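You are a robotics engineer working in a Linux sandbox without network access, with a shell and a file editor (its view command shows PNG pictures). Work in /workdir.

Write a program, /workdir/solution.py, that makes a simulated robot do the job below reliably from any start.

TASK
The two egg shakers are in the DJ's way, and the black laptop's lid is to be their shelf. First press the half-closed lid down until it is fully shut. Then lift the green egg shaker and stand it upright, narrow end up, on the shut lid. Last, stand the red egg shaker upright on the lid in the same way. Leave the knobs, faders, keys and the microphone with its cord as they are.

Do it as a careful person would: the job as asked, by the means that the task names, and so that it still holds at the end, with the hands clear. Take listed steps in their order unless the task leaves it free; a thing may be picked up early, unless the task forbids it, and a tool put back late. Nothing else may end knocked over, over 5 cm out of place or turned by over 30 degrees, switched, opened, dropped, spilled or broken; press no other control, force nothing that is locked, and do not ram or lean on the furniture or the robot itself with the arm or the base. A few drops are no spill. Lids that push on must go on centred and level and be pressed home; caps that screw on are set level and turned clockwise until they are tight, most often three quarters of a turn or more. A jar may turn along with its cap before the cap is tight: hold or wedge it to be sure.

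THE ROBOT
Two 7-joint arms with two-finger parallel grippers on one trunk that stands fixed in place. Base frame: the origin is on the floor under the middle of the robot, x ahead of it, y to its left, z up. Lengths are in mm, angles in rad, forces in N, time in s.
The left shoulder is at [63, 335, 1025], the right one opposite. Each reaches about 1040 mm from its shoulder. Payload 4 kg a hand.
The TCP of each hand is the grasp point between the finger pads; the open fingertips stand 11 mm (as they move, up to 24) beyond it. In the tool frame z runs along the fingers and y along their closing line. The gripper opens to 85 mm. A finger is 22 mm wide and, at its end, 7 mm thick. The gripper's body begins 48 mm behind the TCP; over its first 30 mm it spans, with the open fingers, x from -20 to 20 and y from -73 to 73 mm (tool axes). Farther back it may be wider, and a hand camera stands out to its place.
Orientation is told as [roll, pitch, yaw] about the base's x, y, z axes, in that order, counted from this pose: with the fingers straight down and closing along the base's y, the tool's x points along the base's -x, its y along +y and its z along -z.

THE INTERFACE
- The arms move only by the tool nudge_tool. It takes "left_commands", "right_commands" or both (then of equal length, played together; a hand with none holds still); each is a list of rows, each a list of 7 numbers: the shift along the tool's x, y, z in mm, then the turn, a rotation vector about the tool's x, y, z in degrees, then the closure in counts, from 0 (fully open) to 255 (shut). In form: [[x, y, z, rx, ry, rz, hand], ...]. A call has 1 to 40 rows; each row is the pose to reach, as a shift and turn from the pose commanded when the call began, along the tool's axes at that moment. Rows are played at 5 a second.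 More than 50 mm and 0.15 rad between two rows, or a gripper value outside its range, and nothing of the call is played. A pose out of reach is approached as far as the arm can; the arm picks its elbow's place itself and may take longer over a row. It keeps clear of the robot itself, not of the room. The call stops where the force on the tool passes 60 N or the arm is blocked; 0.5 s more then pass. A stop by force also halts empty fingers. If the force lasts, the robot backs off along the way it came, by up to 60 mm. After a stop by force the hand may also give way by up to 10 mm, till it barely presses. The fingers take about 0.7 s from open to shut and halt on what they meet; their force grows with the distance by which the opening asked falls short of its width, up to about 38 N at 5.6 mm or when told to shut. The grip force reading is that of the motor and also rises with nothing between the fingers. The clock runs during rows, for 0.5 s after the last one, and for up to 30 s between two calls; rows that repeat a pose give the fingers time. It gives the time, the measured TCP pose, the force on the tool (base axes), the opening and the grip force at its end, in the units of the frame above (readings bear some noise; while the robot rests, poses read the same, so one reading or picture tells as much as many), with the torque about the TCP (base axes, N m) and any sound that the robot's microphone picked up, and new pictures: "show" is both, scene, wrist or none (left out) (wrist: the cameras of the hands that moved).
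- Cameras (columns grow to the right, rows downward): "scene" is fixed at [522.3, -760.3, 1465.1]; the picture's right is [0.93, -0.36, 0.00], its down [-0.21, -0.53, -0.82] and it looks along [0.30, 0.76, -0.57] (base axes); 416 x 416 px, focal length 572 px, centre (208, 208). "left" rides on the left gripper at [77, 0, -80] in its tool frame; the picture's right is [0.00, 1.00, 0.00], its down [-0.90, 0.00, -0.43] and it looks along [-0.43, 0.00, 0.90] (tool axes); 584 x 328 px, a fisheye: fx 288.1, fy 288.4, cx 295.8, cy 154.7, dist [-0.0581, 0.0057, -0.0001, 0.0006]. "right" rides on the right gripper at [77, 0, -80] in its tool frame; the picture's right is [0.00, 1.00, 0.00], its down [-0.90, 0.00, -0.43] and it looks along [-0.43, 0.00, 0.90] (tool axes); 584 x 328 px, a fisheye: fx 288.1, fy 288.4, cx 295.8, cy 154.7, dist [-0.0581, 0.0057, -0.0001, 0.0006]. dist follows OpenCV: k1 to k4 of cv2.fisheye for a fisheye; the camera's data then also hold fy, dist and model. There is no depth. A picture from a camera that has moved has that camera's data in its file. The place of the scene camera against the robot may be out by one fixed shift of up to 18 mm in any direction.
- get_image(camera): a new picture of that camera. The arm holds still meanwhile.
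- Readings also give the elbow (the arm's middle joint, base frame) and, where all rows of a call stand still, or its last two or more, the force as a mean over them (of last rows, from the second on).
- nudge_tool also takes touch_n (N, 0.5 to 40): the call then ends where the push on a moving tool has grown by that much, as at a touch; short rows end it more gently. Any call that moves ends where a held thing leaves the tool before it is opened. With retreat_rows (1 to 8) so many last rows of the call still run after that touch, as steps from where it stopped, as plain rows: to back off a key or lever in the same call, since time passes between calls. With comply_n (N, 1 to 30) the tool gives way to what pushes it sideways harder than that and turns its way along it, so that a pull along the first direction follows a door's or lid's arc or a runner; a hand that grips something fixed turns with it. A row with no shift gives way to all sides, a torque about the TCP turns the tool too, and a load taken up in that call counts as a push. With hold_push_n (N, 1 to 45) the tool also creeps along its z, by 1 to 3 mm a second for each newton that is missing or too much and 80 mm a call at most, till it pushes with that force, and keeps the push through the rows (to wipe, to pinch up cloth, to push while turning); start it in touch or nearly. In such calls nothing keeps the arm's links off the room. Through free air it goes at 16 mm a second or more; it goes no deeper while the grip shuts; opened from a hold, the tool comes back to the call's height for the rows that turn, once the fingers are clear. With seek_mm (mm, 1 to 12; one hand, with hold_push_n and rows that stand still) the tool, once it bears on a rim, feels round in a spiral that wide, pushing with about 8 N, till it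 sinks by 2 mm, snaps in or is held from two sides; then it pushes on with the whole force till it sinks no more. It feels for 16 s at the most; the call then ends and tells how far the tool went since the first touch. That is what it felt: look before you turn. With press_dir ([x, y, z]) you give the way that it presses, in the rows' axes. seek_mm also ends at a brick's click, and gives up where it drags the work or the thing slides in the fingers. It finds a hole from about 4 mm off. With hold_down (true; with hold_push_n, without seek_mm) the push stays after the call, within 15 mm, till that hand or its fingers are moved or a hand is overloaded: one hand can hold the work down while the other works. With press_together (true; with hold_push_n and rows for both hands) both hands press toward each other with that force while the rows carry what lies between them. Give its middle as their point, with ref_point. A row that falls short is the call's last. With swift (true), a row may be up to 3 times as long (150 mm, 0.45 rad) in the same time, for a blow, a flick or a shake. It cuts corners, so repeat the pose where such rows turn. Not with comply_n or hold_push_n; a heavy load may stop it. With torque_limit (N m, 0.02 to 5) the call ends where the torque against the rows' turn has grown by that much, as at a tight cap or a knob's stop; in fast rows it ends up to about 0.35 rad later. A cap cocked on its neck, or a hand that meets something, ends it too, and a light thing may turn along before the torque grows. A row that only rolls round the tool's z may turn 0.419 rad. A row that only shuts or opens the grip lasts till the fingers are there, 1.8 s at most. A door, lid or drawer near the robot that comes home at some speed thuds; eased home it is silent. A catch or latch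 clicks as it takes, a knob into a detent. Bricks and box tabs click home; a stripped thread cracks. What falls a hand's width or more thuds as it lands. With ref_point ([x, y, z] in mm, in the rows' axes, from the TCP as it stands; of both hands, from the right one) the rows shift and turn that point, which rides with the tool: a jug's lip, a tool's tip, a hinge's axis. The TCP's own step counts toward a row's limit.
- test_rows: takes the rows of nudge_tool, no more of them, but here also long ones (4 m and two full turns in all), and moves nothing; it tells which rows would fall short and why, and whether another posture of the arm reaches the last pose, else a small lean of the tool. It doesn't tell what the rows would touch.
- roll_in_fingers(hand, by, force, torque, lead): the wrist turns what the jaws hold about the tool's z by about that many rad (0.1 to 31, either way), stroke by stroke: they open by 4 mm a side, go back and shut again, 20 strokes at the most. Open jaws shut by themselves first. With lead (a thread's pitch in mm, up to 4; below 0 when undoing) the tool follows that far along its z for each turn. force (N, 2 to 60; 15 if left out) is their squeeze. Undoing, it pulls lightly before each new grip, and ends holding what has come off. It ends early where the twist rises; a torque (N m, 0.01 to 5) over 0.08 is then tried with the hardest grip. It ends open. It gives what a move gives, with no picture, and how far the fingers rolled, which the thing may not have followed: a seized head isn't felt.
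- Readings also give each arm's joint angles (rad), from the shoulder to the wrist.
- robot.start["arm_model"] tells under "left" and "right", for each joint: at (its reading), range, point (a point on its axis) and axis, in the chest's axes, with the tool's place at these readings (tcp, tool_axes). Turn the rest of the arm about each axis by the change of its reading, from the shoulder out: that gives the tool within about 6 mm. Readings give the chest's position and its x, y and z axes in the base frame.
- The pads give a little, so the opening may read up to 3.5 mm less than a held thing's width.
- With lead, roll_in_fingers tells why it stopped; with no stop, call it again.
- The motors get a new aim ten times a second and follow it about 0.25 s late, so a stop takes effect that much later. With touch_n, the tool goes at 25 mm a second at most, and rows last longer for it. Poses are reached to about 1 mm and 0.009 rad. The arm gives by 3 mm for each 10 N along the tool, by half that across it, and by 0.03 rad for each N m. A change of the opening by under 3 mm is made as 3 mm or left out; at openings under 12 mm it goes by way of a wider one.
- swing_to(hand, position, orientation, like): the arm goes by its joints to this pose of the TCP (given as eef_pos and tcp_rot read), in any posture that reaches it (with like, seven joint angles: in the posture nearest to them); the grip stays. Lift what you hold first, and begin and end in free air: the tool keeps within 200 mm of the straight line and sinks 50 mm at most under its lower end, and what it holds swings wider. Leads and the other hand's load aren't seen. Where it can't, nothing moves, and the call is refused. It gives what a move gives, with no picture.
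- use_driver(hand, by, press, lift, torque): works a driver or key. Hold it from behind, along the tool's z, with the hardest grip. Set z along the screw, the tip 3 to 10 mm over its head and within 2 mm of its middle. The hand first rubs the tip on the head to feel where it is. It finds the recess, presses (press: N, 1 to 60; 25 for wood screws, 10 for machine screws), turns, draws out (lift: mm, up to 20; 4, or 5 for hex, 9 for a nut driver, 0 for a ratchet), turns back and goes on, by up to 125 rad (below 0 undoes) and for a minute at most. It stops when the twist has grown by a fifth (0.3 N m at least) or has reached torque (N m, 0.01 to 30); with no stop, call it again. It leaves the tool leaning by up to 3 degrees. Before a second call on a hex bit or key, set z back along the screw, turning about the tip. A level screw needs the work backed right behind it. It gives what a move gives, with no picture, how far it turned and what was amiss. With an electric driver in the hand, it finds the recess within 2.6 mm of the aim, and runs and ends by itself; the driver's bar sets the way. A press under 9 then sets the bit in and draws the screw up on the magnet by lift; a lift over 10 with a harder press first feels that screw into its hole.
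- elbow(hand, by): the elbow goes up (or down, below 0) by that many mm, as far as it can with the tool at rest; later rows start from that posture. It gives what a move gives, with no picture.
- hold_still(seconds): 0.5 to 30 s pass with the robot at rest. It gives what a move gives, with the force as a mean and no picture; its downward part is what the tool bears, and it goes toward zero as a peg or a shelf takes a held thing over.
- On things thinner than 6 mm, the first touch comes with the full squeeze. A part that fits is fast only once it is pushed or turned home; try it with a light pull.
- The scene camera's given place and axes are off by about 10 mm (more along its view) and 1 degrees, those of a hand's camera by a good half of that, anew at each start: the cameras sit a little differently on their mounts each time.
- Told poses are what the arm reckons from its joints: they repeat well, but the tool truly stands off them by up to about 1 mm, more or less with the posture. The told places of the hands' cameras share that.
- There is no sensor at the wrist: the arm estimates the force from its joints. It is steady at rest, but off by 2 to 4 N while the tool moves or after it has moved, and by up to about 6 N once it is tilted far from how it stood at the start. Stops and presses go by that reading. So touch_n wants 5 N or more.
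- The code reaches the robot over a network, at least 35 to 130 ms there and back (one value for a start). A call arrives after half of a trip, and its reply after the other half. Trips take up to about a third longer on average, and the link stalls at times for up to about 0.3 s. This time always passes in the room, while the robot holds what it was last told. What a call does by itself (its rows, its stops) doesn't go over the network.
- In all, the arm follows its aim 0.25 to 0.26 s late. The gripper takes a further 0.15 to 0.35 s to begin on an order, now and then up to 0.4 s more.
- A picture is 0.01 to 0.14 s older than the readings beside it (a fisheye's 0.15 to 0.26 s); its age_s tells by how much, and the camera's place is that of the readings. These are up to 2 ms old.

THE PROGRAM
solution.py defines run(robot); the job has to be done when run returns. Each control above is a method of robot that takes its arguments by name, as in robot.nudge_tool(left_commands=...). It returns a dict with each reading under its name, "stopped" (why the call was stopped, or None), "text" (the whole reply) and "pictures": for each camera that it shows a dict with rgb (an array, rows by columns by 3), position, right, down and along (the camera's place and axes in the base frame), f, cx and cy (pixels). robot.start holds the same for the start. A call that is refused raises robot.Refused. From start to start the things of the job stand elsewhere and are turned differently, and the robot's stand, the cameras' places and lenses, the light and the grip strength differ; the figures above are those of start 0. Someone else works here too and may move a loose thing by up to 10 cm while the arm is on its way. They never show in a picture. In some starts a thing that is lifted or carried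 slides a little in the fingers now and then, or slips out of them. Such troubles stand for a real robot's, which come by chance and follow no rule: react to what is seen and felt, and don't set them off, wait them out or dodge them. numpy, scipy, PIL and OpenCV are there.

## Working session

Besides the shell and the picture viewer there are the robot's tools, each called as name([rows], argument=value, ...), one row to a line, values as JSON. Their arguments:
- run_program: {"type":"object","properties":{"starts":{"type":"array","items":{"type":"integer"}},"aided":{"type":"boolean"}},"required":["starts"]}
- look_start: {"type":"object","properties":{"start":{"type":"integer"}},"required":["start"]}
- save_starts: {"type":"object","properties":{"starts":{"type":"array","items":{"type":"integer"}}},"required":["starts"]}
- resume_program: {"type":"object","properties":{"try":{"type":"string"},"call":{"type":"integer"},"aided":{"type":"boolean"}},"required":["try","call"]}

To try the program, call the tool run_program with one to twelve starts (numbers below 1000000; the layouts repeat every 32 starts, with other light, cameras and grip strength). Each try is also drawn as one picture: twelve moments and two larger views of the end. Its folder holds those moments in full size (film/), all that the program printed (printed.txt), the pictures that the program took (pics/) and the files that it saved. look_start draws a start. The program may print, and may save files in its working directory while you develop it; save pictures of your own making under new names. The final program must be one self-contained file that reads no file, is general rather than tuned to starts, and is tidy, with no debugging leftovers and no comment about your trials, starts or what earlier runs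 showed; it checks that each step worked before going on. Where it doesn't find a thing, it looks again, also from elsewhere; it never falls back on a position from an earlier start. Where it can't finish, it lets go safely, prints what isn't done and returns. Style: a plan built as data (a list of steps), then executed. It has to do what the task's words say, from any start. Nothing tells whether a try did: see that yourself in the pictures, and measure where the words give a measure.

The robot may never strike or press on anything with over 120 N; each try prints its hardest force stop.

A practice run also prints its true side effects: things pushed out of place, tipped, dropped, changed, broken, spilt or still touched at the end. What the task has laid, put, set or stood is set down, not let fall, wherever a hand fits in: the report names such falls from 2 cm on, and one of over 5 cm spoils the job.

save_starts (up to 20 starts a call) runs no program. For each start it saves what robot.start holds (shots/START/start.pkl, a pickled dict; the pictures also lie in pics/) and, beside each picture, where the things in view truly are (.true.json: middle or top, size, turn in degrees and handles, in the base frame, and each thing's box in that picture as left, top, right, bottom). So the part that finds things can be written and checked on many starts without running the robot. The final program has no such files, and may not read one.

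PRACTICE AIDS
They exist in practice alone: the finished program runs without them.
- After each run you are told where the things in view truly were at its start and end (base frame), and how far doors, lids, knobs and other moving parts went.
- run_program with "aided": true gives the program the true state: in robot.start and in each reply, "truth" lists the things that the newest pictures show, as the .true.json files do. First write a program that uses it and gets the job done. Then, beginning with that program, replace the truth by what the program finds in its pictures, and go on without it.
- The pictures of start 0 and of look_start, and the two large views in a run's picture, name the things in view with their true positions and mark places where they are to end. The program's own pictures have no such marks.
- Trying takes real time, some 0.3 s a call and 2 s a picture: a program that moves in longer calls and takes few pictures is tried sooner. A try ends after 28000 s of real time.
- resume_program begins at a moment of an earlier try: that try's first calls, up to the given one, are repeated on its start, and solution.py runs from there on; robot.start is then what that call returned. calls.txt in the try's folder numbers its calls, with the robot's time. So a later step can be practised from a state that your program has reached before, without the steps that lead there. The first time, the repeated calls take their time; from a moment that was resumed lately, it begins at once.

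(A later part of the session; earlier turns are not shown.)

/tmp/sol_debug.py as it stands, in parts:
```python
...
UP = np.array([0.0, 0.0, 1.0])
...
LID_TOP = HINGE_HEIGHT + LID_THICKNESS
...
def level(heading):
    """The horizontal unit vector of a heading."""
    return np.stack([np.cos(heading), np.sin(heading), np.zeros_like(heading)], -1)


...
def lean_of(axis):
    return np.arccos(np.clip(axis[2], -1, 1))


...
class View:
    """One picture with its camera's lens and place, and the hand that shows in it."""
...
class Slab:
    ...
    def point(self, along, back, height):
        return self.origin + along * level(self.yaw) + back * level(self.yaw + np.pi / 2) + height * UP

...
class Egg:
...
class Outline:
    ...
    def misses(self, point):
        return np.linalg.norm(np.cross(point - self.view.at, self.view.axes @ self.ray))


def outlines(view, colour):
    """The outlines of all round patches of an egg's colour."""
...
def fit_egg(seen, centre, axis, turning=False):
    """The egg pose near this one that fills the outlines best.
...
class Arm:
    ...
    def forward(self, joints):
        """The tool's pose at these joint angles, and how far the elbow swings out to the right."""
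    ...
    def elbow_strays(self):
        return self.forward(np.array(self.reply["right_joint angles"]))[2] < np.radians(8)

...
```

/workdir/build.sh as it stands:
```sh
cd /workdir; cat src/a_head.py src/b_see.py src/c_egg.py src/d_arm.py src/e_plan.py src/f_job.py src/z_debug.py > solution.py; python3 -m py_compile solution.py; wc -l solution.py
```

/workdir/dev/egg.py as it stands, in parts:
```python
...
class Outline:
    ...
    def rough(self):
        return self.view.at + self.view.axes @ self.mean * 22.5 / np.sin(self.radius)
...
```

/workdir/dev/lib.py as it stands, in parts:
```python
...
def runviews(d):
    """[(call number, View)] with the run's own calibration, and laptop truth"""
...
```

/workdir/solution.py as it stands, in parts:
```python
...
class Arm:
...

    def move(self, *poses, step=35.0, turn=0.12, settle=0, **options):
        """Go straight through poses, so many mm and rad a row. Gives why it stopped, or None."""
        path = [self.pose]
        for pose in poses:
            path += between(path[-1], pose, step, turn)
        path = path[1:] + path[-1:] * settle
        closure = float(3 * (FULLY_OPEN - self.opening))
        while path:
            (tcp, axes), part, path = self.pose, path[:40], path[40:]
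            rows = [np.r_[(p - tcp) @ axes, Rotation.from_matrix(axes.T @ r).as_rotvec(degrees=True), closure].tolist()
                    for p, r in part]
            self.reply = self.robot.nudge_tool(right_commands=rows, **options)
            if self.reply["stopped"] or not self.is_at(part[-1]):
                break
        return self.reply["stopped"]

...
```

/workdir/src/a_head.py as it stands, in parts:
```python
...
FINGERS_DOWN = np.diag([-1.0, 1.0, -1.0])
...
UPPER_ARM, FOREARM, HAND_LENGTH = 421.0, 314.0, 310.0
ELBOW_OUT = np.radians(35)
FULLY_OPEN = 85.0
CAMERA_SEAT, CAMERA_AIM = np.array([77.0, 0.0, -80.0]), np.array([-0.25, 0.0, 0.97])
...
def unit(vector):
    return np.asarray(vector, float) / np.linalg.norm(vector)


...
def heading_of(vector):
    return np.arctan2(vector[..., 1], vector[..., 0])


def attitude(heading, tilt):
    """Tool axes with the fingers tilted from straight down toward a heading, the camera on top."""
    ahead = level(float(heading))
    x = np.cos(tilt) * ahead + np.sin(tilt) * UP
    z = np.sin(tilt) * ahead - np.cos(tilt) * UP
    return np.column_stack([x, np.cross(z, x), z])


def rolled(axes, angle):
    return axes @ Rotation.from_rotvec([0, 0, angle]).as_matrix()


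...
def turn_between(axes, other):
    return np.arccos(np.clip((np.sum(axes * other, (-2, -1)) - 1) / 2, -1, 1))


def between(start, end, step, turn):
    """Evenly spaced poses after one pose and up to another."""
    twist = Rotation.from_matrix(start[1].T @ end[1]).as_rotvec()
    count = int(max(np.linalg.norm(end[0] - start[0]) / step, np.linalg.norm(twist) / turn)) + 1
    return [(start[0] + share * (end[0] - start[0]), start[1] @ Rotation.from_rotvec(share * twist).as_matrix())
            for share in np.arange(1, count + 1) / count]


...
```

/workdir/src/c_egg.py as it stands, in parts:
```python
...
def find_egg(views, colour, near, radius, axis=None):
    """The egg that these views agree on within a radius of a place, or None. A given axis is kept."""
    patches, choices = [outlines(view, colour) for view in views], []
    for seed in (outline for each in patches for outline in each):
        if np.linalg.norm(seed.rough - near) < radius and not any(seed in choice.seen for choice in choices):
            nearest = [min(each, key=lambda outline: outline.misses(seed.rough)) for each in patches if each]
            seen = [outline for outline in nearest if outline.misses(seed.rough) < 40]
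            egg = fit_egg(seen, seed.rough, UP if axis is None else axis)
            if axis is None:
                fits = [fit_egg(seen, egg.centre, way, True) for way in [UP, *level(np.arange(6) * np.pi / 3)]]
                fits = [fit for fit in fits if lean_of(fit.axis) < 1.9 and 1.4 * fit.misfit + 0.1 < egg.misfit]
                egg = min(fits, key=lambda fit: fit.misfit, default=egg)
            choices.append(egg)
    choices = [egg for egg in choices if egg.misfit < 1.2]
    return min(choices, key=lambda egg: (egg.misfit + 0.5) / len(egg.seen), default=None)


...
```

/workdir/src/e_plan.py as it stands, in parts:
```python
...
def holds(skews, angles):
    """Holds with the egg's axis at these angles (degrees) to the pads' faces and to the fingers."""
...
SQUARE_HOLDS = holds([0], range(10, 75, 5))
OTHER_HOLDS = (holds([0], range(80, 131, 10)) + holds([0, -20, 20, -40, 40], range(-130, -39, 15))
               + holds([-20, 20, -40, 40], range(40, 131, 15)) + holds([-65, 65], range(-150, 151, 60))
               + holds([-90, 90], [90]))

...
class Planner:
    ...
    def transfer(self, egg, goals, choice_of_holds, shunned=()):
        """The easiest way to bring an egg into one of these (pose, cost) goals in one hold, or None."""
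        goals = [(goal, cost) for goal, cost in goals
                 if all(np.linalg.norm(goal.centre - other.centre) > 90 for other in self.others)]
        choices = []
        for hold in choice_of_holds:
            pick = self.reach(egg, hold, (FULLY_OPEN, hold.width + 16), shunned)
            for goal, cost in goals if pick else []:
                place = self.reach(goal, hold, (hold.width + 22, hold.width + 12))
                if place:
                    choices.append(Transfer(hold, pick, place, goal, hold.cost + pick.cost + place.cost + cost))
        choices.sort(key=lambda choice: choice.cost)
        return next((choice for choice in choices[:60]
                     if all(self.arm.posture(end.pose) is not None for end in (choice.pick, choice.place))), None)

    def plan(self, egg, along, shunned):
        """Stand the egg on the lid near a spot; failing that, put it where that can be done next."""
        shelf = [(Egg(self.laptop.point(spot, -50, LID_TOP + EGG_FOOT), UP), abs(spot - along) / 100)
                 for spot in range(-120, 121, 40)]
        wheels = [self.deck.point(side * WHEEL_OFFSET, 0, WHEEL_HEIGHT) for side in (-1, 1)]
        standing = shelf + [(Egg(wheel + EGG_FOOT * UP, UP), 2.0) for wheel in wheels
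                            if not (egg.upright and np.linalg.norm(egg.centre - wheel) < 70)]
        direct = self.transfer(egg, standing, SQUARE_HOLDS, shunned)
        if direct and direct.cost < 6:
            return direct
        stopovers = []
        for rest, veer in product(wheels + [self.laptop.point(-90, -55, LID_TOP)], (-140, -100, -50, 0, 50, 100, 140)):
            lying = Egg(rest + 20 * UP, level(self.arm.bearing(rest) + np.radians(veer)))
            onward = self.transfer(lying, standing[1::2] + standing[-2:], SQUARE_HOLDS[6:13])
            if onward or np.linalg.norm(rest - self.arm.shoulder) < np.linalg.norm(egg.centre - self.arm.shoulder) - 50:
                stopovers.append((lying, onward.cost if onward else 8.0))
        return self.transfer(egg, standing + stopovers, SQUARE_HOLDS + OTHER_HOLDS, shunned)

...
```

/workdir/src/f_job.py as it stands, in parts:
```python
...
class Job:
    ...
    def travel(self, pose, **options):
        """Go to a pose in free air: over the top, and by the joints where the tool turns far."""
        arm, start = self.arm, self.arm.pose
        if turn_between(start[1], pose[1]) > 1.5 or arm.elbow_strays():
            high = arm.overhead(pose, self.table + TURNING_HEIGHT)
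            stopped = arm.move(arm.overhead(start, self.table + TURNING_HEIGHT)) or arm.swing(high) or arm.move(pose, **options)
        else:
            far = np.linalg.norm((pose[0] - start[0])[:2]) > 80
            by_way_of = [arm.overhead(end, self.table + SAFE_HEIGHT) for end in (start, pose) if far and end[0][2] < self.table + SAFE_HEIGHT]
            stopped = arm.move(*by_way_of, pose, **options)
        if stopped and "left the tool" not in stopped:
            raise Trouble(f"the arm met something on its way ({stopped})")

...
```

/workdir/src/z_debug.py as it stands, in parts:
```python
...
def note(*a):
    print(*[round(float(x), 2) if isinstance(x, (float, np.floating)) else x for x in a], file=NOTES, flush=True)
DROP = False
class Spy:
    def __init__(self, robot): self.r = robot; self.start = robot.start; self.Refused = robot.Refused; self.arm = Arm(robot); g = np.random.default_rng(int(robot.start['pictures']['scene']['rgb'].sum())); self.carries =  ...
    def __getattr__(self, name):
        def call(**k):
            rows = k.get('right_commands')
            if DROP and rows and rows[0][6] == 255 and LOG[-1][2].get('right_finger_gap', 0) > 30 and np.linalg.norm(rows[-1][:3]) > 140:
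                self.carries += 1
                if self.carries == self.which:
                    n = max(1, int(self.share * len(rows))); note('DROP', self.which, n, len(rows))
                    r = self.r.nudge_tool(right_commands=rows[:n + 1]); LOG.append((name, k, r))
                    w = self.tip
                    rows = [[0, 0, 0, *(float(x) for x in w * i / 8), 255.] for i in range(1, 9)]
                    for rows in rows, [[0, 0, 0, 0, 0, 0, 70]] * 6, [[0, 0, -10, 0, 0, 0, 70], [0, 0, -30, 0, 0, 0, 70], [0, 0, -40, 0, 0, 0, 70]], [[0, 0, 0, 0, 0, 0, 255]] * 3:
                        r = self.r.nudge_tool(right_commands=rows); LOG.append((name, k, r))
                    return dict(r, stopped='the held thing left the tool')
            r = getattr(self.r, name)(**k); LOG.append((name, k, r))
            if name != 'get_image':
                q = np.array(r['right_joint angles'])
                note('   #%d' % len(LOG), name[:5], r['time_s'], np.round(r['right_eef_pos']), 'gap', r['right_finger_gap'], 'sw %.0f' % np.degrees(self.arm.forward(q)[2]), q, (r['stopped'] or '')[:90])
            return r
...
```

View /workdir/runs/011_start38/film.png

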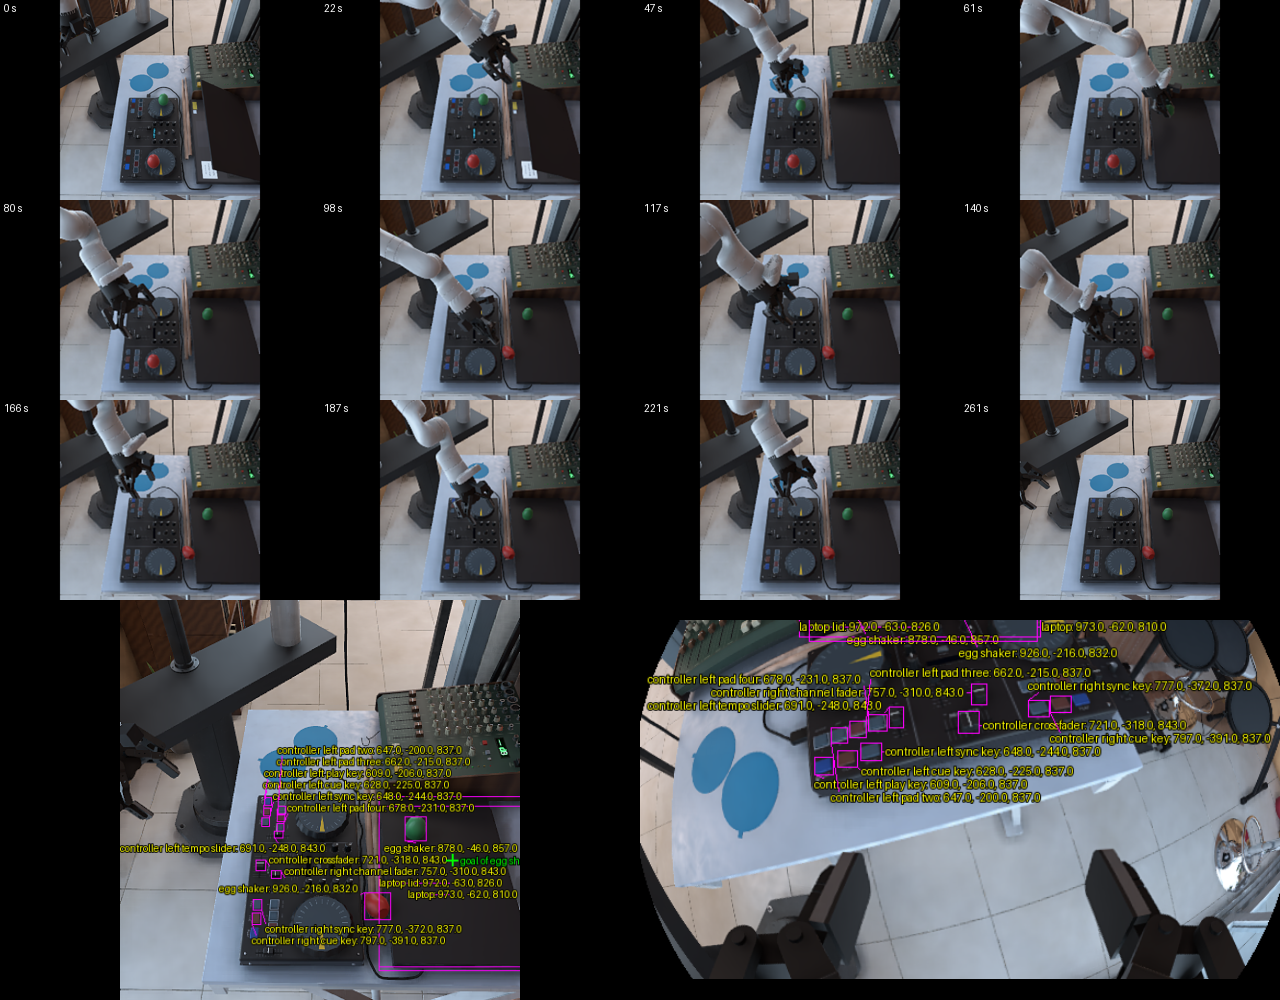

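```bash
cd /workdir; cat dev/lib.py; ls runs/011_start38/pics | tail -60 | grep png | tr '\n' ' '; sed -n '/DROP/,$p' runs/011_start41/notes.txt | cut -c1-135 | tail -12; sed -n '/DROP/,$p' runs/011_start40/notes.txt | grep -v '#' | cut -c1-135
```

```text
import sys,glob,pickle,time,re
exec(''.join(open('/workdir/src/'+f).read() for f in ('a_head.py','b_see.py','c_egg.py','d_arm.py','e_plan.py')))
sys.path.insert(0,'/workdir/dev'); import kin
np.set_printoptions(precision=1,suppress=True,linewidth=200)
def hand(r): return (np.array(r['right_eef_pos']),Rotation.from_euler('xyz',r['right_tcp_rot']).as_matrix()@FINGERS_DOWN,r['right_finger_gap'])
def runviews(d):
    """[(call number, View)] with the run's own calibration, and laptop truth"""
    L=pickle.load(open(d+'/log.pkl','rb')); out=[]; last=None
    for i,(n,k,r) in enumerate(L):
        if n=='get_image' and k['camera']=='right': out.append((i+1,View(r['pictures']['right'],hand(last))))
        elif n!='get_image': last=r
    n=int(d.split('start')[1])%32; T=kin.truth(n)
    vs=[v for _,v in out[:4]]; m=calibrate_mount(vs)
    for v in vs: v.remount(m)
    E=sorted([np.array(x['centre']) for x in T if x['name']=='egg shaker'],key=lambda c:-c[1])
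    eggs=[find_egg(vs,c,e,100,UP) for c,e in zip(('green','red'),E)]
    m=refine_mount(vs,m,eggs)
    for _,v in out: v.remount(m)
    lap=[t for t in T if t['name']=='laptop'][0]
    return out,Slab(np.r_[lap['centre'][:2],800.],np.radians(lap['yaw'])),L
def bright(v): return (255*(v.rgb/255)**.6).astype(np.uint8)
def dots(v,pts,im,c=(255,255,0)):
    for p in v.project(pts).reshape(-1,2): cv2.circle(im,tuple(int(round(x)) for x in p),1,c,-1)
141_right.png 143_right.png 148_right.png 150_right.png 152_right.png 154_right.png 157_right.png 161_right.png 163_right.png 166_right.png 168_right.png 170_right.png 175_right.png 177_right.png 179_right.png 181_right.png 183_right.png 188_right.png 190_right.png 192_right.png 194_right.png 197_right.png 201_right.png 203_right.png 205_right.png 207_right.png 210_right.png 214_right.png 216_right.png 218_right.png set_down 3.34 stopped in row 20 (right hand): the force on the tool change
   #62 nudge 101.4 [ 645. -161.  885.] gap 38.0 sw 52 [-0.5   1.01 -1.11  1.49  0.64  0.77  0.6 ] stopped in row 4 (right hand): the fo
set_down 3.34 stopped in row 4 (right hand): the force on the tool changed
   #63 nudge 103.2 [ 645. -161.  885.] gap 63.6 sw 52 [-0.5   1.01 -1.11  1.49  0.64  0.77  0.6 ] 
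   #64 nudge 105.7 [ 632. -190.  973.] gap 63.6 sw 53 [-0.6   0.9  -1.22  1.43  0.53  0.95  0.67] 
   #65 nudge 108.9 [ 590. -169.  981.] gap 85.3 sw 25 [-0.19  0.55 -0.76  1.54  0.52  0.93 -0.41] 
   #67 nudge 110.9 [ 564. -228.  954.] gap 85.3 sw 40 [-0.94  0.7  -1.19  2.08  0.66  0.16  0.2 ] 
inspect green [ 646.71 -158.16  870.88] [ 0.37  0.93 -0.02] 0.22 2
   #69 nudge 113.4 [ 547. -172.  946.] gap 85.3 sw -3 [ 0.57  0.29  0.23  2.24 -0.42 -0.13  0.26] 
inspect green [ 646.68 -158.31  871.03] [ 0.37  0.93 -0.02] 0.22 3
plan green 70.0 [ 3.7   0.   13.29] 85.0 [866.12 -99.48 857.74] [0. 0. 1.] 3.27
   #71 nudge 115.3 [ 546. -172. 1060.] gap 85.3 sw -9 [ 1.5   0.12  1.24  2.05 -0.15  0.31  0.02] 
DROP 2 10 13
inspect red [1023.32  -83.12  849.25] [-0.22  0.87  0.44] 1.2 2
inspect red [1024.36  -82.67  847.35] [-0.19  0.89  0.42] 1.16 4
plan red 90.0 [-0.62 -0.81 11.  ] 85.0 [ 651.63 -153.11  870.27] [-0.92  0.39  0.  ] 8.39
close_in 70 None
inspect red [1023.38  -82.8   849.11] [-0.22  0.87  0.45] 1.18 4
plan red 90.0 [-0.62 -0.81 15.  ] 85.0 [ 651.63 -153.11  870.27] [-0.92  0.39  0.  ] 8.82
close_in 70 None
inspect red [1023.88  -82.45  847.77] [-0.18  0.9   0.41] 1.19 2
inspect red [1023.29  -82.69  849.22] [-0.2   0.88  0.44] 1.16 4
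plan red 90.0 [-0.62 -0.81 11.  ] 85.0 [ 651.63 -153.11  870.27] [-0.92  0.39  0.  ] 8.39
close_in 70 None
inspect red [1024.79  -82.44  847.6 ] [-0.2   0.89  0.42] 1.19 4
plan red 90.0 [-0.62 -0.81 15.  ] 85.0 [ 651.63 -153.11  870.27] [-0.92  0.39  0.  ] 8.69
close_in 70 None
inspect red [1027.15  -83.54  842.65] [ 0.07 -0.98 -0.18] 0.25 3
```

```bash
cd /workdir; cat > dev/w3.py <<'E'
exec(open('/workdir/dev/lib.py').read())
for d,near,first in (('011_start38',[926,-216,832],64),('011_start40',[1024,-85,848],64)):
    out,lap,L=runviews('/workdir/runs/'+d); near=np.array(near,float)
    vs=[(n,v) for n,v in out if n>=first][:8]
    seen=[]
    for n,v in vs:
        o=[o for o in outlines(v,'red') if o.misses(near)<30]
        print(n,[(len(x.normals),x.rough.round()) for x in o]); seen+=o[:1]
    for way in [UP,*level(np.arange(6)*np.pi/3)]:
        f=fit_egg(seen[1:4],near,way,True); print(f.centre,(f.axis*100).round(),round(f.misfit,2),round(lean_of(f.axis),2))
E
python3 dev/w3.py
```

```text
66 [(48, array([ 913., -222.,  867.]))]
68 [(48, array([ 923., -216.,  859.]))]
70 [(48, array([ 913., -224.,  859.]))]
72 [(48, array([ 912., -217.,  861.]))]
76 [(48, array([ 920., -223.,  859.]))]
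78 [(48, array([ 907., -230.,  866.]))]
80 [(48, array([ 922., -217.,  858.]))]
82 [(48, array([ 913., -226.,  859.]))]
[ 928.  -216.6  833.5] [ 78. -33.  53.] 1.43 1.01
[ 928.  -216.6  833.5] [ 78. -33.  53.] 1.43 1.01
[ 928.1 -216.6  833.4] [ 79. -32.  52.] 1.44 1.02
[ 925.6 -215.9  833.2] [-84.  33. -44.] 0.29 2.02
[ 925.6 -215.9  833.2] [-84.  33. -44.] 0.29 2.02
[ 925.6 -215.9  833.1] [-84.  33. -43.] 0.3 2.01
[ 928.  -216.6  833.5] [ 78. -33.  53.] 1.43 1.01
64 []
66 []
68 [(38, array([991., -99., 880.]))]
70 [(48, array([1011.,  -87.,  874.]))]
72 [(48, array([1009.,  -97.,  879.]))]
74 [(48, array([1011.,  -85.,  872.]))]
76 [(48, array([1005., -106.,  884.]))]
78 [(48, array([1013.,  -89.,  866.]))]
[1023.8  -82.8  848.7] [-18.  89.  41.] 1.22 1.15
[1023.4  -85.6  849.3] [ 17. -92. -36.] 0.2 1.94
[1024.3  -81.4  847.8] [ 12.  97. -19.] 1.38 1.76
[1023.8  -82.8  848.7] [-18.  90.  41.] 1.22 1.15
[1023.8  -82.8  848.8] [-18.  89.  41.] 1.23 1.15
[1023.5  -85.5  849.2] [ 16. -92. -36.] 0.2 1.93
[1023.5  -85.5  849.2] [ 16. -92. -36.] 0.2 1.93
```

```bash
cd /workdir; cat > src/d_arm.py <<'E'

# ---------------------------------------------------------------- the arm

class Arm:
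    """The right arm: its model, its latest readings and its moves. A pose is (TCP, tool axes)."""

    def __init__(self, robot):
        self.robot, self.reply, self.opening = robot, robot.start, FULLY_OPEN
        self.mount = np.zeros(6)
        self.leftmost = np.pi
        model = robot.start["arm_model"]["right"]
        chest, origin = np.array(robot.start["chest axes"]).T, np.array(robot.start["chest position"])
        self.rest, self.limits = np.array(model["at"]), np.array(model["range"]).T
        self.pivots = np.array(model["point"]) @ chest.T + origin
        self.hinges = np.array([unit(axis) for axis in model["axis"]]) @ chest.T
        self.rest_pose = chest @ model["tcp"] + origin, chest @ np.array(model["tool_axes"]).T
        self.shoulder = self.pivots[1]

    # ---- readings

    @property
    def pose(self):
        axes = Rotation.from_euler("xyz", self.reply["right_tcp_rot"]).as_matrix() @ FINGERS_DOWN
        return np.array(self.reply["right_eef_pos"], float), axes

    @property
    def joints(self):
        return np.array(self.reply["right_joint angles"])

    @property
    def gap(self):
        return self.reply["right_finger_gap"]

    def is_at(self, pose):
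        return np.linalg.norm(self.pose[0] - pose[0]) < 6 and turn_between(self.pose[1], pose[1]) < 0.05

    def view(self):
        picture = self.robot.get_image(camera="right")["pictures"]["right"]
        return View(picture, (*self.pose, self.gap), self.mount)

    # ---- the model

    def bearing(self, point):
        return heading_of(point - self.shoulder)

    def chain(self, joints):
        """The tool's pose at these joint angles, with a point on each joint's axis and that axis."""
        turn, shift, pivots, hinges = np.eye(3), np.zeros(3), [], []
        turns = Rotation.from_rotvec(self.hinges * (joints - self.rest)[:, None]).as_matrix()
        for joint, pivot, hinge in zip(turns, self.pivots, self.hinges):
            pivots.append(turn @ pivot + shift)
            hinges.append(turn @ hinge)
            shift, turn = shift + turn @ (pivot - joint @ pivot), turn @ joint
        return (turn @ self.rest_pose[0] + shift, turn @ self.rest_pose[1]), np.array(pivots), np.array(hinges)

    def elbow(self, joints):
        """The elbow's angle from straight up toward the right, and its distance, about the shoulder-wrist line."""
        elbow, wrist = self.chain(joints)[1][[3, 5]] - self.shoulder
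        right = unit(np.cross(wrist, UP))
        out, up = elbow @ right, elbow @ np.cross(right, unit(wrist))
        return np.arctan2(out, up), np.hypot(out, up)

    def posture(self, pose):
        """The joint angles nearest to a pose with the elbow out, and whether they meet that pose."""
        def errors(joints):
            return np.r_[pose_error(self.chain(joints)[0], pose), 10 * (self.elbow(joints)[0] - ELBOW_OUT)]

        low, high = self.limits[0] + 0.2, self.limits[1] - 0.2
        low[1] = 0.05
        first = [self.bearing(pose[0]) - 0.8, 0.6, -0.9, 1.4, 0.5, 1.0, 0.0]
        best = least_squares(errors, first, bounds=(low, high), max_nfev=60)
        return best.x, np.linalg.norm(best.fun[:6]) < 2 and abs(best.fun[6]) < 3

    def reaches(self, tcp, axes, furthest=706):
        """Whether the wrist lies neither too far, nor too near, nor toward the microphone on the left."""
        wrist = tcp - HAND_LENGTH * axes[..., 2] - self.shoulder
        stretch = np.linalg.norm(wrist, axis=-1)
        spread = (UPPER_ARM ** 2 + stretch ** 2 - FOREARM ** 2) / (2 * UPPER_ARM * stretch)
        steepness = np.arcsin(wrist[..., 2] / stretch) + np.arccos(np.clip(spread, -1, 1))
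        return (300 < stretch) & (stretch < furthest) & (steepness < 1.5) & (heading_of(wrist) < self.leftmost)

    def safe_rows(self, path):
        """How many of these poses can be followed, by least joint motion, before the elbow drifts too far."""
        joints = self.joints
        for count, pose in enumerate(path):
            present, pivots, hinges = self.chain(joints)
            rates = np.c_[np.cross(hinges, present[0] - pivots), HAND_LENGTH * hinges].T
            joints = joints + rates.T @ np.linalg.solve(rates @ rates.T + 200 * np.eye(6), pose_error(present, pose))
            if not ELBOW_LEAST < self.elbow(joints)[0] < ELBOW_MOST:
                return count
        return len(path)

    def overhead(self, pose, height):
        """A pose lifted to a height, and drawn in or out as far as the reach needs it."""
        tcp, outward = np.r_[pose[0][:2], max(height, pose[0][2])], level(self.bearing(pose[0]))
        shifts = [shift for shift in range(-300, 301, 10) if self.reaches(tcp + shift * outward, pose[1])]
        return tcp + min(shifts, key=abs, default=0) * outward, pose[1]

    def vantage(self, target, floor, distance, tilt, veer=0.0, roll=0.0):
        """A reachable pose above a floor that shows a target from about this distance and tilt, or None."""
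        for change, further in product(sorted(np.arange(-0.8, 0.81, 0.04), key=abs), range(0, 121, 15)):
            axes = rolled(attitude(self.bearing(target) + veer, tilt + change), roll)
            tcp = target - axes @ (CAMERA_SEAT + (distance + further) * CAMERA_AIM)
            if tilt + change < 1.15 and tcp[2] > floor and self.reaches(tcp, axes):
                return tcp, axes
        return None

    # ---- moves; each gives why it stopped, or None

    def move(self, *poses, step=35.0, settle=0, **options):
        """Go straight through poses, so many mm a row. In free air the elbow is kept off the microphone."""
        path = [self.pose]
        for pose in poses:
            path += between(path[-1], pose, step, 0.12)
        path = path[1:] + path[-1:] * settle
        closure = float(3 * (FULLY_OPEN - self.opening))
        while path:
            part = path[:40]
            if not options and self.elbow(self.joints)[0] > 0 and self.safe_rows(part) < len(part):
                self.reset_elbow()
                part = part[:max(self.safe_rows(part), 2)]
            (tcp, axes), path = self.pose, path[len(part):]
            rows = [[*(place - tcp) @ axes, *Rotation.from_matrix(axes.T @ turn).as_rotvec(degrees=True), closure]
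                    for place, turn in part]
            self.reply = self.robot.nudge_tool(right_commands=np.array(rows).tolist(), **options)
            if self.reply["stopped"] or not self.is_at(part[-1]):
                break
        return self.reply["stopped"]

    def reset_elbow(self):
        angle, radius = self.elbow(self.joints)
        if abs(angle - ELBOW_OUT) > 0.15:
            self.reply = self.robot.elbow(hand="right", by=float(radius * (np.cos(ELBOW_OUT) - np.cos(angle))))

    def grip(self, opening):
        self.opening = opening
        self.move(self.pose, settle=2, touch_n=None)

    def swing(self, pose):
        """Go to a pose by the joints; where that is refused, go straight while turning as they would."""
        joints, _ = self.posture(pose)
        angles = Rotation.from_matrix(pose[1] @ FINGERS_DOWN).as_euler("xyz")
        try:
            self.reply = self.robot.swing_to(hand="right", position=pose[0].tolist(), orientation=angles.tolist(),
                                             like=joints.tolist())
        except self.robot.Refused:
            note("REFUSED swing")
            way = zip(np.linspace(self.pose[0], pose[0], 6), np.linspace(self.joints, joints, 6))
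            self.move(*[(tcp, self.chain(posture)[0][1]) for tcp, posture in way][1:-1], pose)
        return self.reply["stopped"]
E
python3 - <<'E'
def sub(f,a,b):
    s=open(f).read(); assert s.count(a)==1,(f,a,s.count(a)); open(f,'w').write(s.replace(a,b))
# move / play split
sub('src/d_arm.py',open('src/d_arm.py').read().split("    def move(self")[1].split("    def reset_elbow")[0].join(["    def move(self",""]),
'''    def play(self, path, **options):
        """One call's rows: a pose each, at the opening now wanted."""
        (tcp, axes), closure = self.pose, 3 * (FULLY_OPEN - self.opening)
        rows = [np.r_[(place - tcp) @ axes, Rotation.from_matrix(axes.T @ turn).as_rotvec(degrees=True), closure]
                for place, turn in path]
        self.reply = self.robot.nudge_tool(right_commands=np.array(rows).tolist(), **options)
        return self.reply["stopped"]

    def move(self, *poses, step=35.0, settle=0, **options):
        """Go straight through poses, so many mm a row. In free air the elbow is kept off the microphone."""
        path = [self.pose]
        for pose in poses:
            path += between(path[-1], pose, step, 0.12)
        path = path[1:] + path[-1:] * settle
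        while path:
            part = path[:40]
            if "touch_n" not in options and self.elbow(self.joints)[0] > 0 and self.safe_rows(part) < len(part):
                self.reset_elbow()
                part = part[:max(self.safe_rows(part), 2)]
            if self.play(part, **options) or not self.is_at(part[-1]):
                break
            path = path[len(part):]
        return self.reply["stopped"]

''')
sub('src/d_arm.py','self.move(self.pose, settle=2, touch_n=None)','return self.play(3 * [self.pose])')
sub('src/a_head.py','ELBOW_OUT = np.radians(35)','ELBOW_LEAST, ELBOW_OUT, ELBOW_MOST = np.radians([12, 38, 75])')
sub('src/a_head.py','''def between(start''','''def pose_error(pose, goal):
    """The shift and the turn that lead from a pose to a goal, both in mm."""
    return np.r_[goal[0] - pose[0], HAND_LENGTH * Rotation.from_matrix(goal[1] @ pose[1].T).as_rotvec()]


def between(start''')
sub('src/e_plan.py','self.arm.posture(end.pose) is not None','self.arm.posture(end.pose)[1]')
sub('src/f_job.py','or arm.elbow_strays():','or arm.elbow(arm.joints)[0] <= 0:')
sub('src/c_egg.py','lean_of(fit.axis) < 1.9','lean_of(fit.axis) < 2.5')
sub('src/z_debug.py','self.arm.forward(q)[2]','self.arm.elbow(q)[0]')
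sub('src/z_debug.py',"self.carries += 1\n","self.carries += 1\n")
E
sh build.sh; cat dev/u8.py
```

```text
1091 solution.py
import sys,glob,pickle,time
src=''.join(open('/workdir/src/'+f).read() for f in ('a_head.py','b_see.py','c_egg.py','d_arm.py','e_plan.py'))
exec(src); sys.path.insert(0,'/workdir/dev'); import kin
np.set_printoptions(precision=1,suppress=True,linewidth=200)
class R: pass
def layout(n):
    r=R(); r.start=kin.load(n); arm=Arm(r); T=kin.truth(n)
    lap=[t for t in T if t['name']=='laptop'][0]; laptop=Slab(np.r_[lap['centre'][:2],800.],np.radians(lap['yaw']))
    L=pickle.load(open('/workdir/runs/004_start%d/log.pkl'%n,'rb')); N={x['name']:x for t,r in L for x in r.get('truth',[])}
    a,b=(np.array(N['controller %s gain knob'%s]['pivot']) for s in('left','right')); yaw=heading_of(b-a)
    deck=Slab(np.r_[((a+b)/2-49.5*level(yaw+np.pi/2))[:2],800.],yaw)
    arm.leftmost=arm.bearing(deck.point(-118,0,0))+.2
    eggs=sorted([np.array(x['centre']) for x in T if x['name']=='egg shaker'],key=lambda c:-c[1])
    return arm,deck,laptop,eggs
def one(args):
    n,colour,where,head=args
    arm,deck,laptop,eggs=layout(n); rng=np.random.default_rng(head)
    others=[Egg(eggs[1],UP)] if colour=='g' else [Egg(laptop.point(-80,-50,57),UP)]
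    P=Planner(arm,deck,laptop,others); u=-100 if colour=='g' else 100
    front=deck.local(laptop.point(u,-117,0))[1]
    c={'gap':deck.point(u,(72+front)/2,20 if front>140 else 32),'lid':laptop.point(u*.6+10,-60,49),'deck':deck.point(u*1.0,-80,60)}[where]
    egg=Egg(c,level(arm.bearing(c)+np.radians(head))); out=''
    for k in range(4):
        t=P.plan(egg,-80 if colour=='g' else 40,[])
        if t is None: return out+'X'
        egg=t.goal; onlid=abs(laptop.local(egg.centre)[1])<100
        out+=('S' if onlid else 'w') if egg.upright else ('l' if onlid else 'r')
        if k==0: out='%.0f'%t.cost+out
        if out[-1]=='S': return out
    return out+'?'
if __name__=='__main__':
    from multiprocessing import Pool
    t0=time.time()
    with Pool() as p:
      for n in (1,10,18):
        for colour in 'gr':
            print(n,colour,' | '.join(w+' '+' '.join('%-4s'%x for x in p.map(one,[(n,colour,w,h) for h in range(0,360,45)])) for w in('gap','lid')),'%.0f'%(time.time()-t0),flush=True)
```

```bash
cd /workdir; nproc; sed -e "s/egg=Egg(c,level(arm.bearing(c)+np.radians(head)))/egg=Egg(c,unit(level(arm.bearing(c)+np.radians(head))-0.38*UP))/" -e "s/'deck':deck/'mid':laptop.point(u*.6+10,0,49),'far':laptop.point(u*.6+10,70,49),'deck':deck/" -e "s/for w in('gap','lid')/for w in('gap','lid','mid','far')/" dev/u8.py > dev/w4.py; time python3 dev/w4.py
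```

```text
2
1 g gap 7rS  6rS  6rS  6rS  5rS  5rS  5rS  10rS | lid X    8rS  6rS  5rS  5S   5rS  5rS  9rS  | mid X    X    6rS  6rS  5S   6S   5rS  9rS  | far X    X    6rS  6rS  6rS  5rS  5rS  X    19
1 r gap X    9rwS 8rS  7rS  6rS  5rS  7rS  X    | lid X    9rwS 6rS  5rS  5rS  5rS  5rS  11rS | mid X    X    6rS  6rS  5rS  6rS  6rS  X    | far X    X    X    X    X    X    X    X    37
10 g gap 3rS  3rS  5rS  6rS  5rS  4rS  5lS  5rS  | lid 2rS  3rS  4rS  4rS  6S   4rS  4S   3rS  | mid 2rS  3rS  4rS  4rS  5S   4S   4S   3rS  | far 4rS  4rS  4rS  5rS  5S   4S   5S   3rS  73
10 r gap 4rS  3rS  5rS  6rS  6rS  5rS  5rS  6rS  | lid 3rS  3rS  4rS  5rS  5S   5S   3S   3rS  | mid 4rS  3rS  4rS  5rS  4S   4S   4S   3rS  | far 4rS  4rS  5rS  5rS  4S   4S   5rS  4rS  122
18 g gap 4rS  4rS  4rS  5rS  4rS  5rS  4rS  4rS  | lid X    X    6rS  5rS  4S   4S   5rS  7rS  | mid X    X    7rS  5rS  3S   5rS  5rS  X    | far X    X    X    X    X    X    X    X    140
18 r gap X    6rS  6rS  4S   5rS  5rS  5rS  7rS  | lid X    X    6rS  6rS  4S   5rS  5rS  7rS  | mid X    X    X    7rS  X    7rS  X    X    | far X    X    X    X    X    X    X    X    161
real	2m41.562s
user	4m59.197s
sys	0m2.262s
```

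```bash
cd /workdir; python3 - <<'E'
def sub(f,a,b):
    s=open(f).read(); assert s.count(a)==1,(f,a,s.count(a)); open(f,'w').write(s.replace(a,b))
sub('src/e_plan.py','''OTHER_HOLDS = (holds([0], range(80, 131, 10)) + holds([0, -20, 20, -40, 40], range(-130, -39, 15))
               + holds([-20, 20, -40, 40], range(40, 131, 15)) + holds([-65, 65], range(-150, 151, 60))
               + holds([-90, 90], [90]))''','''OTHER_HOLDS = (holds([0], range(80, 171, 10)) + holds([0, -20, 20, -40, 40], range(-130, -39, 15))
               + holds([-20, 20, -40, 40], range(40, 176, 15)) + holds([-65, 65], range(-150, 151, 60))
               + holds([-90, 90], [90]))''')
sub('src/e_plan.py','''        for rest, veer in product(wheels + [self.laptop.point(-90, -55, LID_TOP)], (-140, -100, -50, 0, 50, 100, 140)):
            lying = Egg(rest + 20 * UP, level(self.arm.bearing(rest) + np.radians(veer)))
''','''        rests = wheels + [self.laptop.point(-90, -55, LID_TOP)]
        for rest, veer, dip in product(rests, np.radians([-140, -100, -50, 0, 50, 100, 140]), (0.0, 0.4)):
            lying = Egg(rest + 20 * UP, unit(level(self.arm.bearing(rest) + veer) - dip * UP))
''')
E
sed -i 's/for n in (1,10,18)/for n in (1,18)/' dev/w4.py; time python3 dev/w4.py
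```

```text
1 g gap 6rS  6rS  6rS  6rS  5rS  5rS  5rS  6rS  | lid 6rS  6rS  6rS  5rS  5S   5rS  5rS  6rS  | mid 9rrS 7rS  6rS  6rS  5S   6S   5rS  6rS  | far 9rrS 9rS  6rS  6rS  6rS  5rS  5rS  10rrS 32
1 r gap 9rrS 8rwS 8rS  7rS  6rS  5rS  6rS  10rrS | lid 9rrS 8rwS 6rS  5rS  5rS  5rS  5rS  8rwS | mid 9rrS 10rwS 6rS  6rS  5rS  6rS  6rS  10rrS | far X    X    X    X    X    X    X    X    72
18 g gap 4rS  4rS  4rS  5rS  4rS  5rS  4rS  4rS  | lid 4rS  5rS  6rS  5rS  4S   4S   5rS  5rS  | mid 9lrS 7rS  7rS  5rS  3S   5rS  5rS  8rS  | far X    X    X    X    X    X    X    X    100
18 r gap 4rS  5rS  6rS  4S   5rS  5rS  5rS  4rS  | lid 9rrS 7rS  6rS  6rS  4S   5rS  5rS  6rS  | mid X    12rrS X    7rS  X    7rS  X    12rrS | far X    X    X    X    X    X    X    X    136
real	2m16.462s
user	4m4.096s
sys	0m0.915s
```

```bash
cd /workdir; python3 - <<'E'
s=open('src/z_debug.py').read()
a=s.index("                    n = max(1"); b=s.index("                    return dict(r")
s=s[:a]+'''                    n = max(1, int(self.share * len(rows))); note('DROP', self.which, n, len(rows), self.tip)
                    w = self.tip; tw = Rotation.from_rotvec
                    part = [list(x) for x in rows[:n + 3]]
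                    for i, x in enumerate(part):
                        x[3:6] = (tw(x[3:6], degrees=True) * tw(w * min(1, (i + 1) / 4), degrees=True)).as_rotvec(degrees=True).tolist() if n >= 4 else x[3:6]
                        if i >= n: x[6] = 100.
                    r = self.r.nudge_tool(right_commands=part, swift=True); LOG.append(('inject', k, r))
                    for rows in [[0, 0, 0, 0, 0, 0, 100]] * 2 + [[0, 0, -20, 0, 0, 0, 100], [0, 0, -40, 0, 0, 0, 100]], [[0, 0, 0, 0, 0, 0, 255]] * 3:
                        r = self.r.nudge_tool(right_commands=rows); LOG.append(('inject', k, r))
'''+s[b:]
s=s.replace("g.uniform(50, 90)","g.uniform(0, 60)").replace("g.uniform(0.1, 0.9)","g.uniform(0.1, 0.8)")
open('src/z_debug.py','w').write(s)
E
sh build.sh; sed -i 's/^DROP = False/DROP = True/' solution.py
```

```text
1095 solution.py
```

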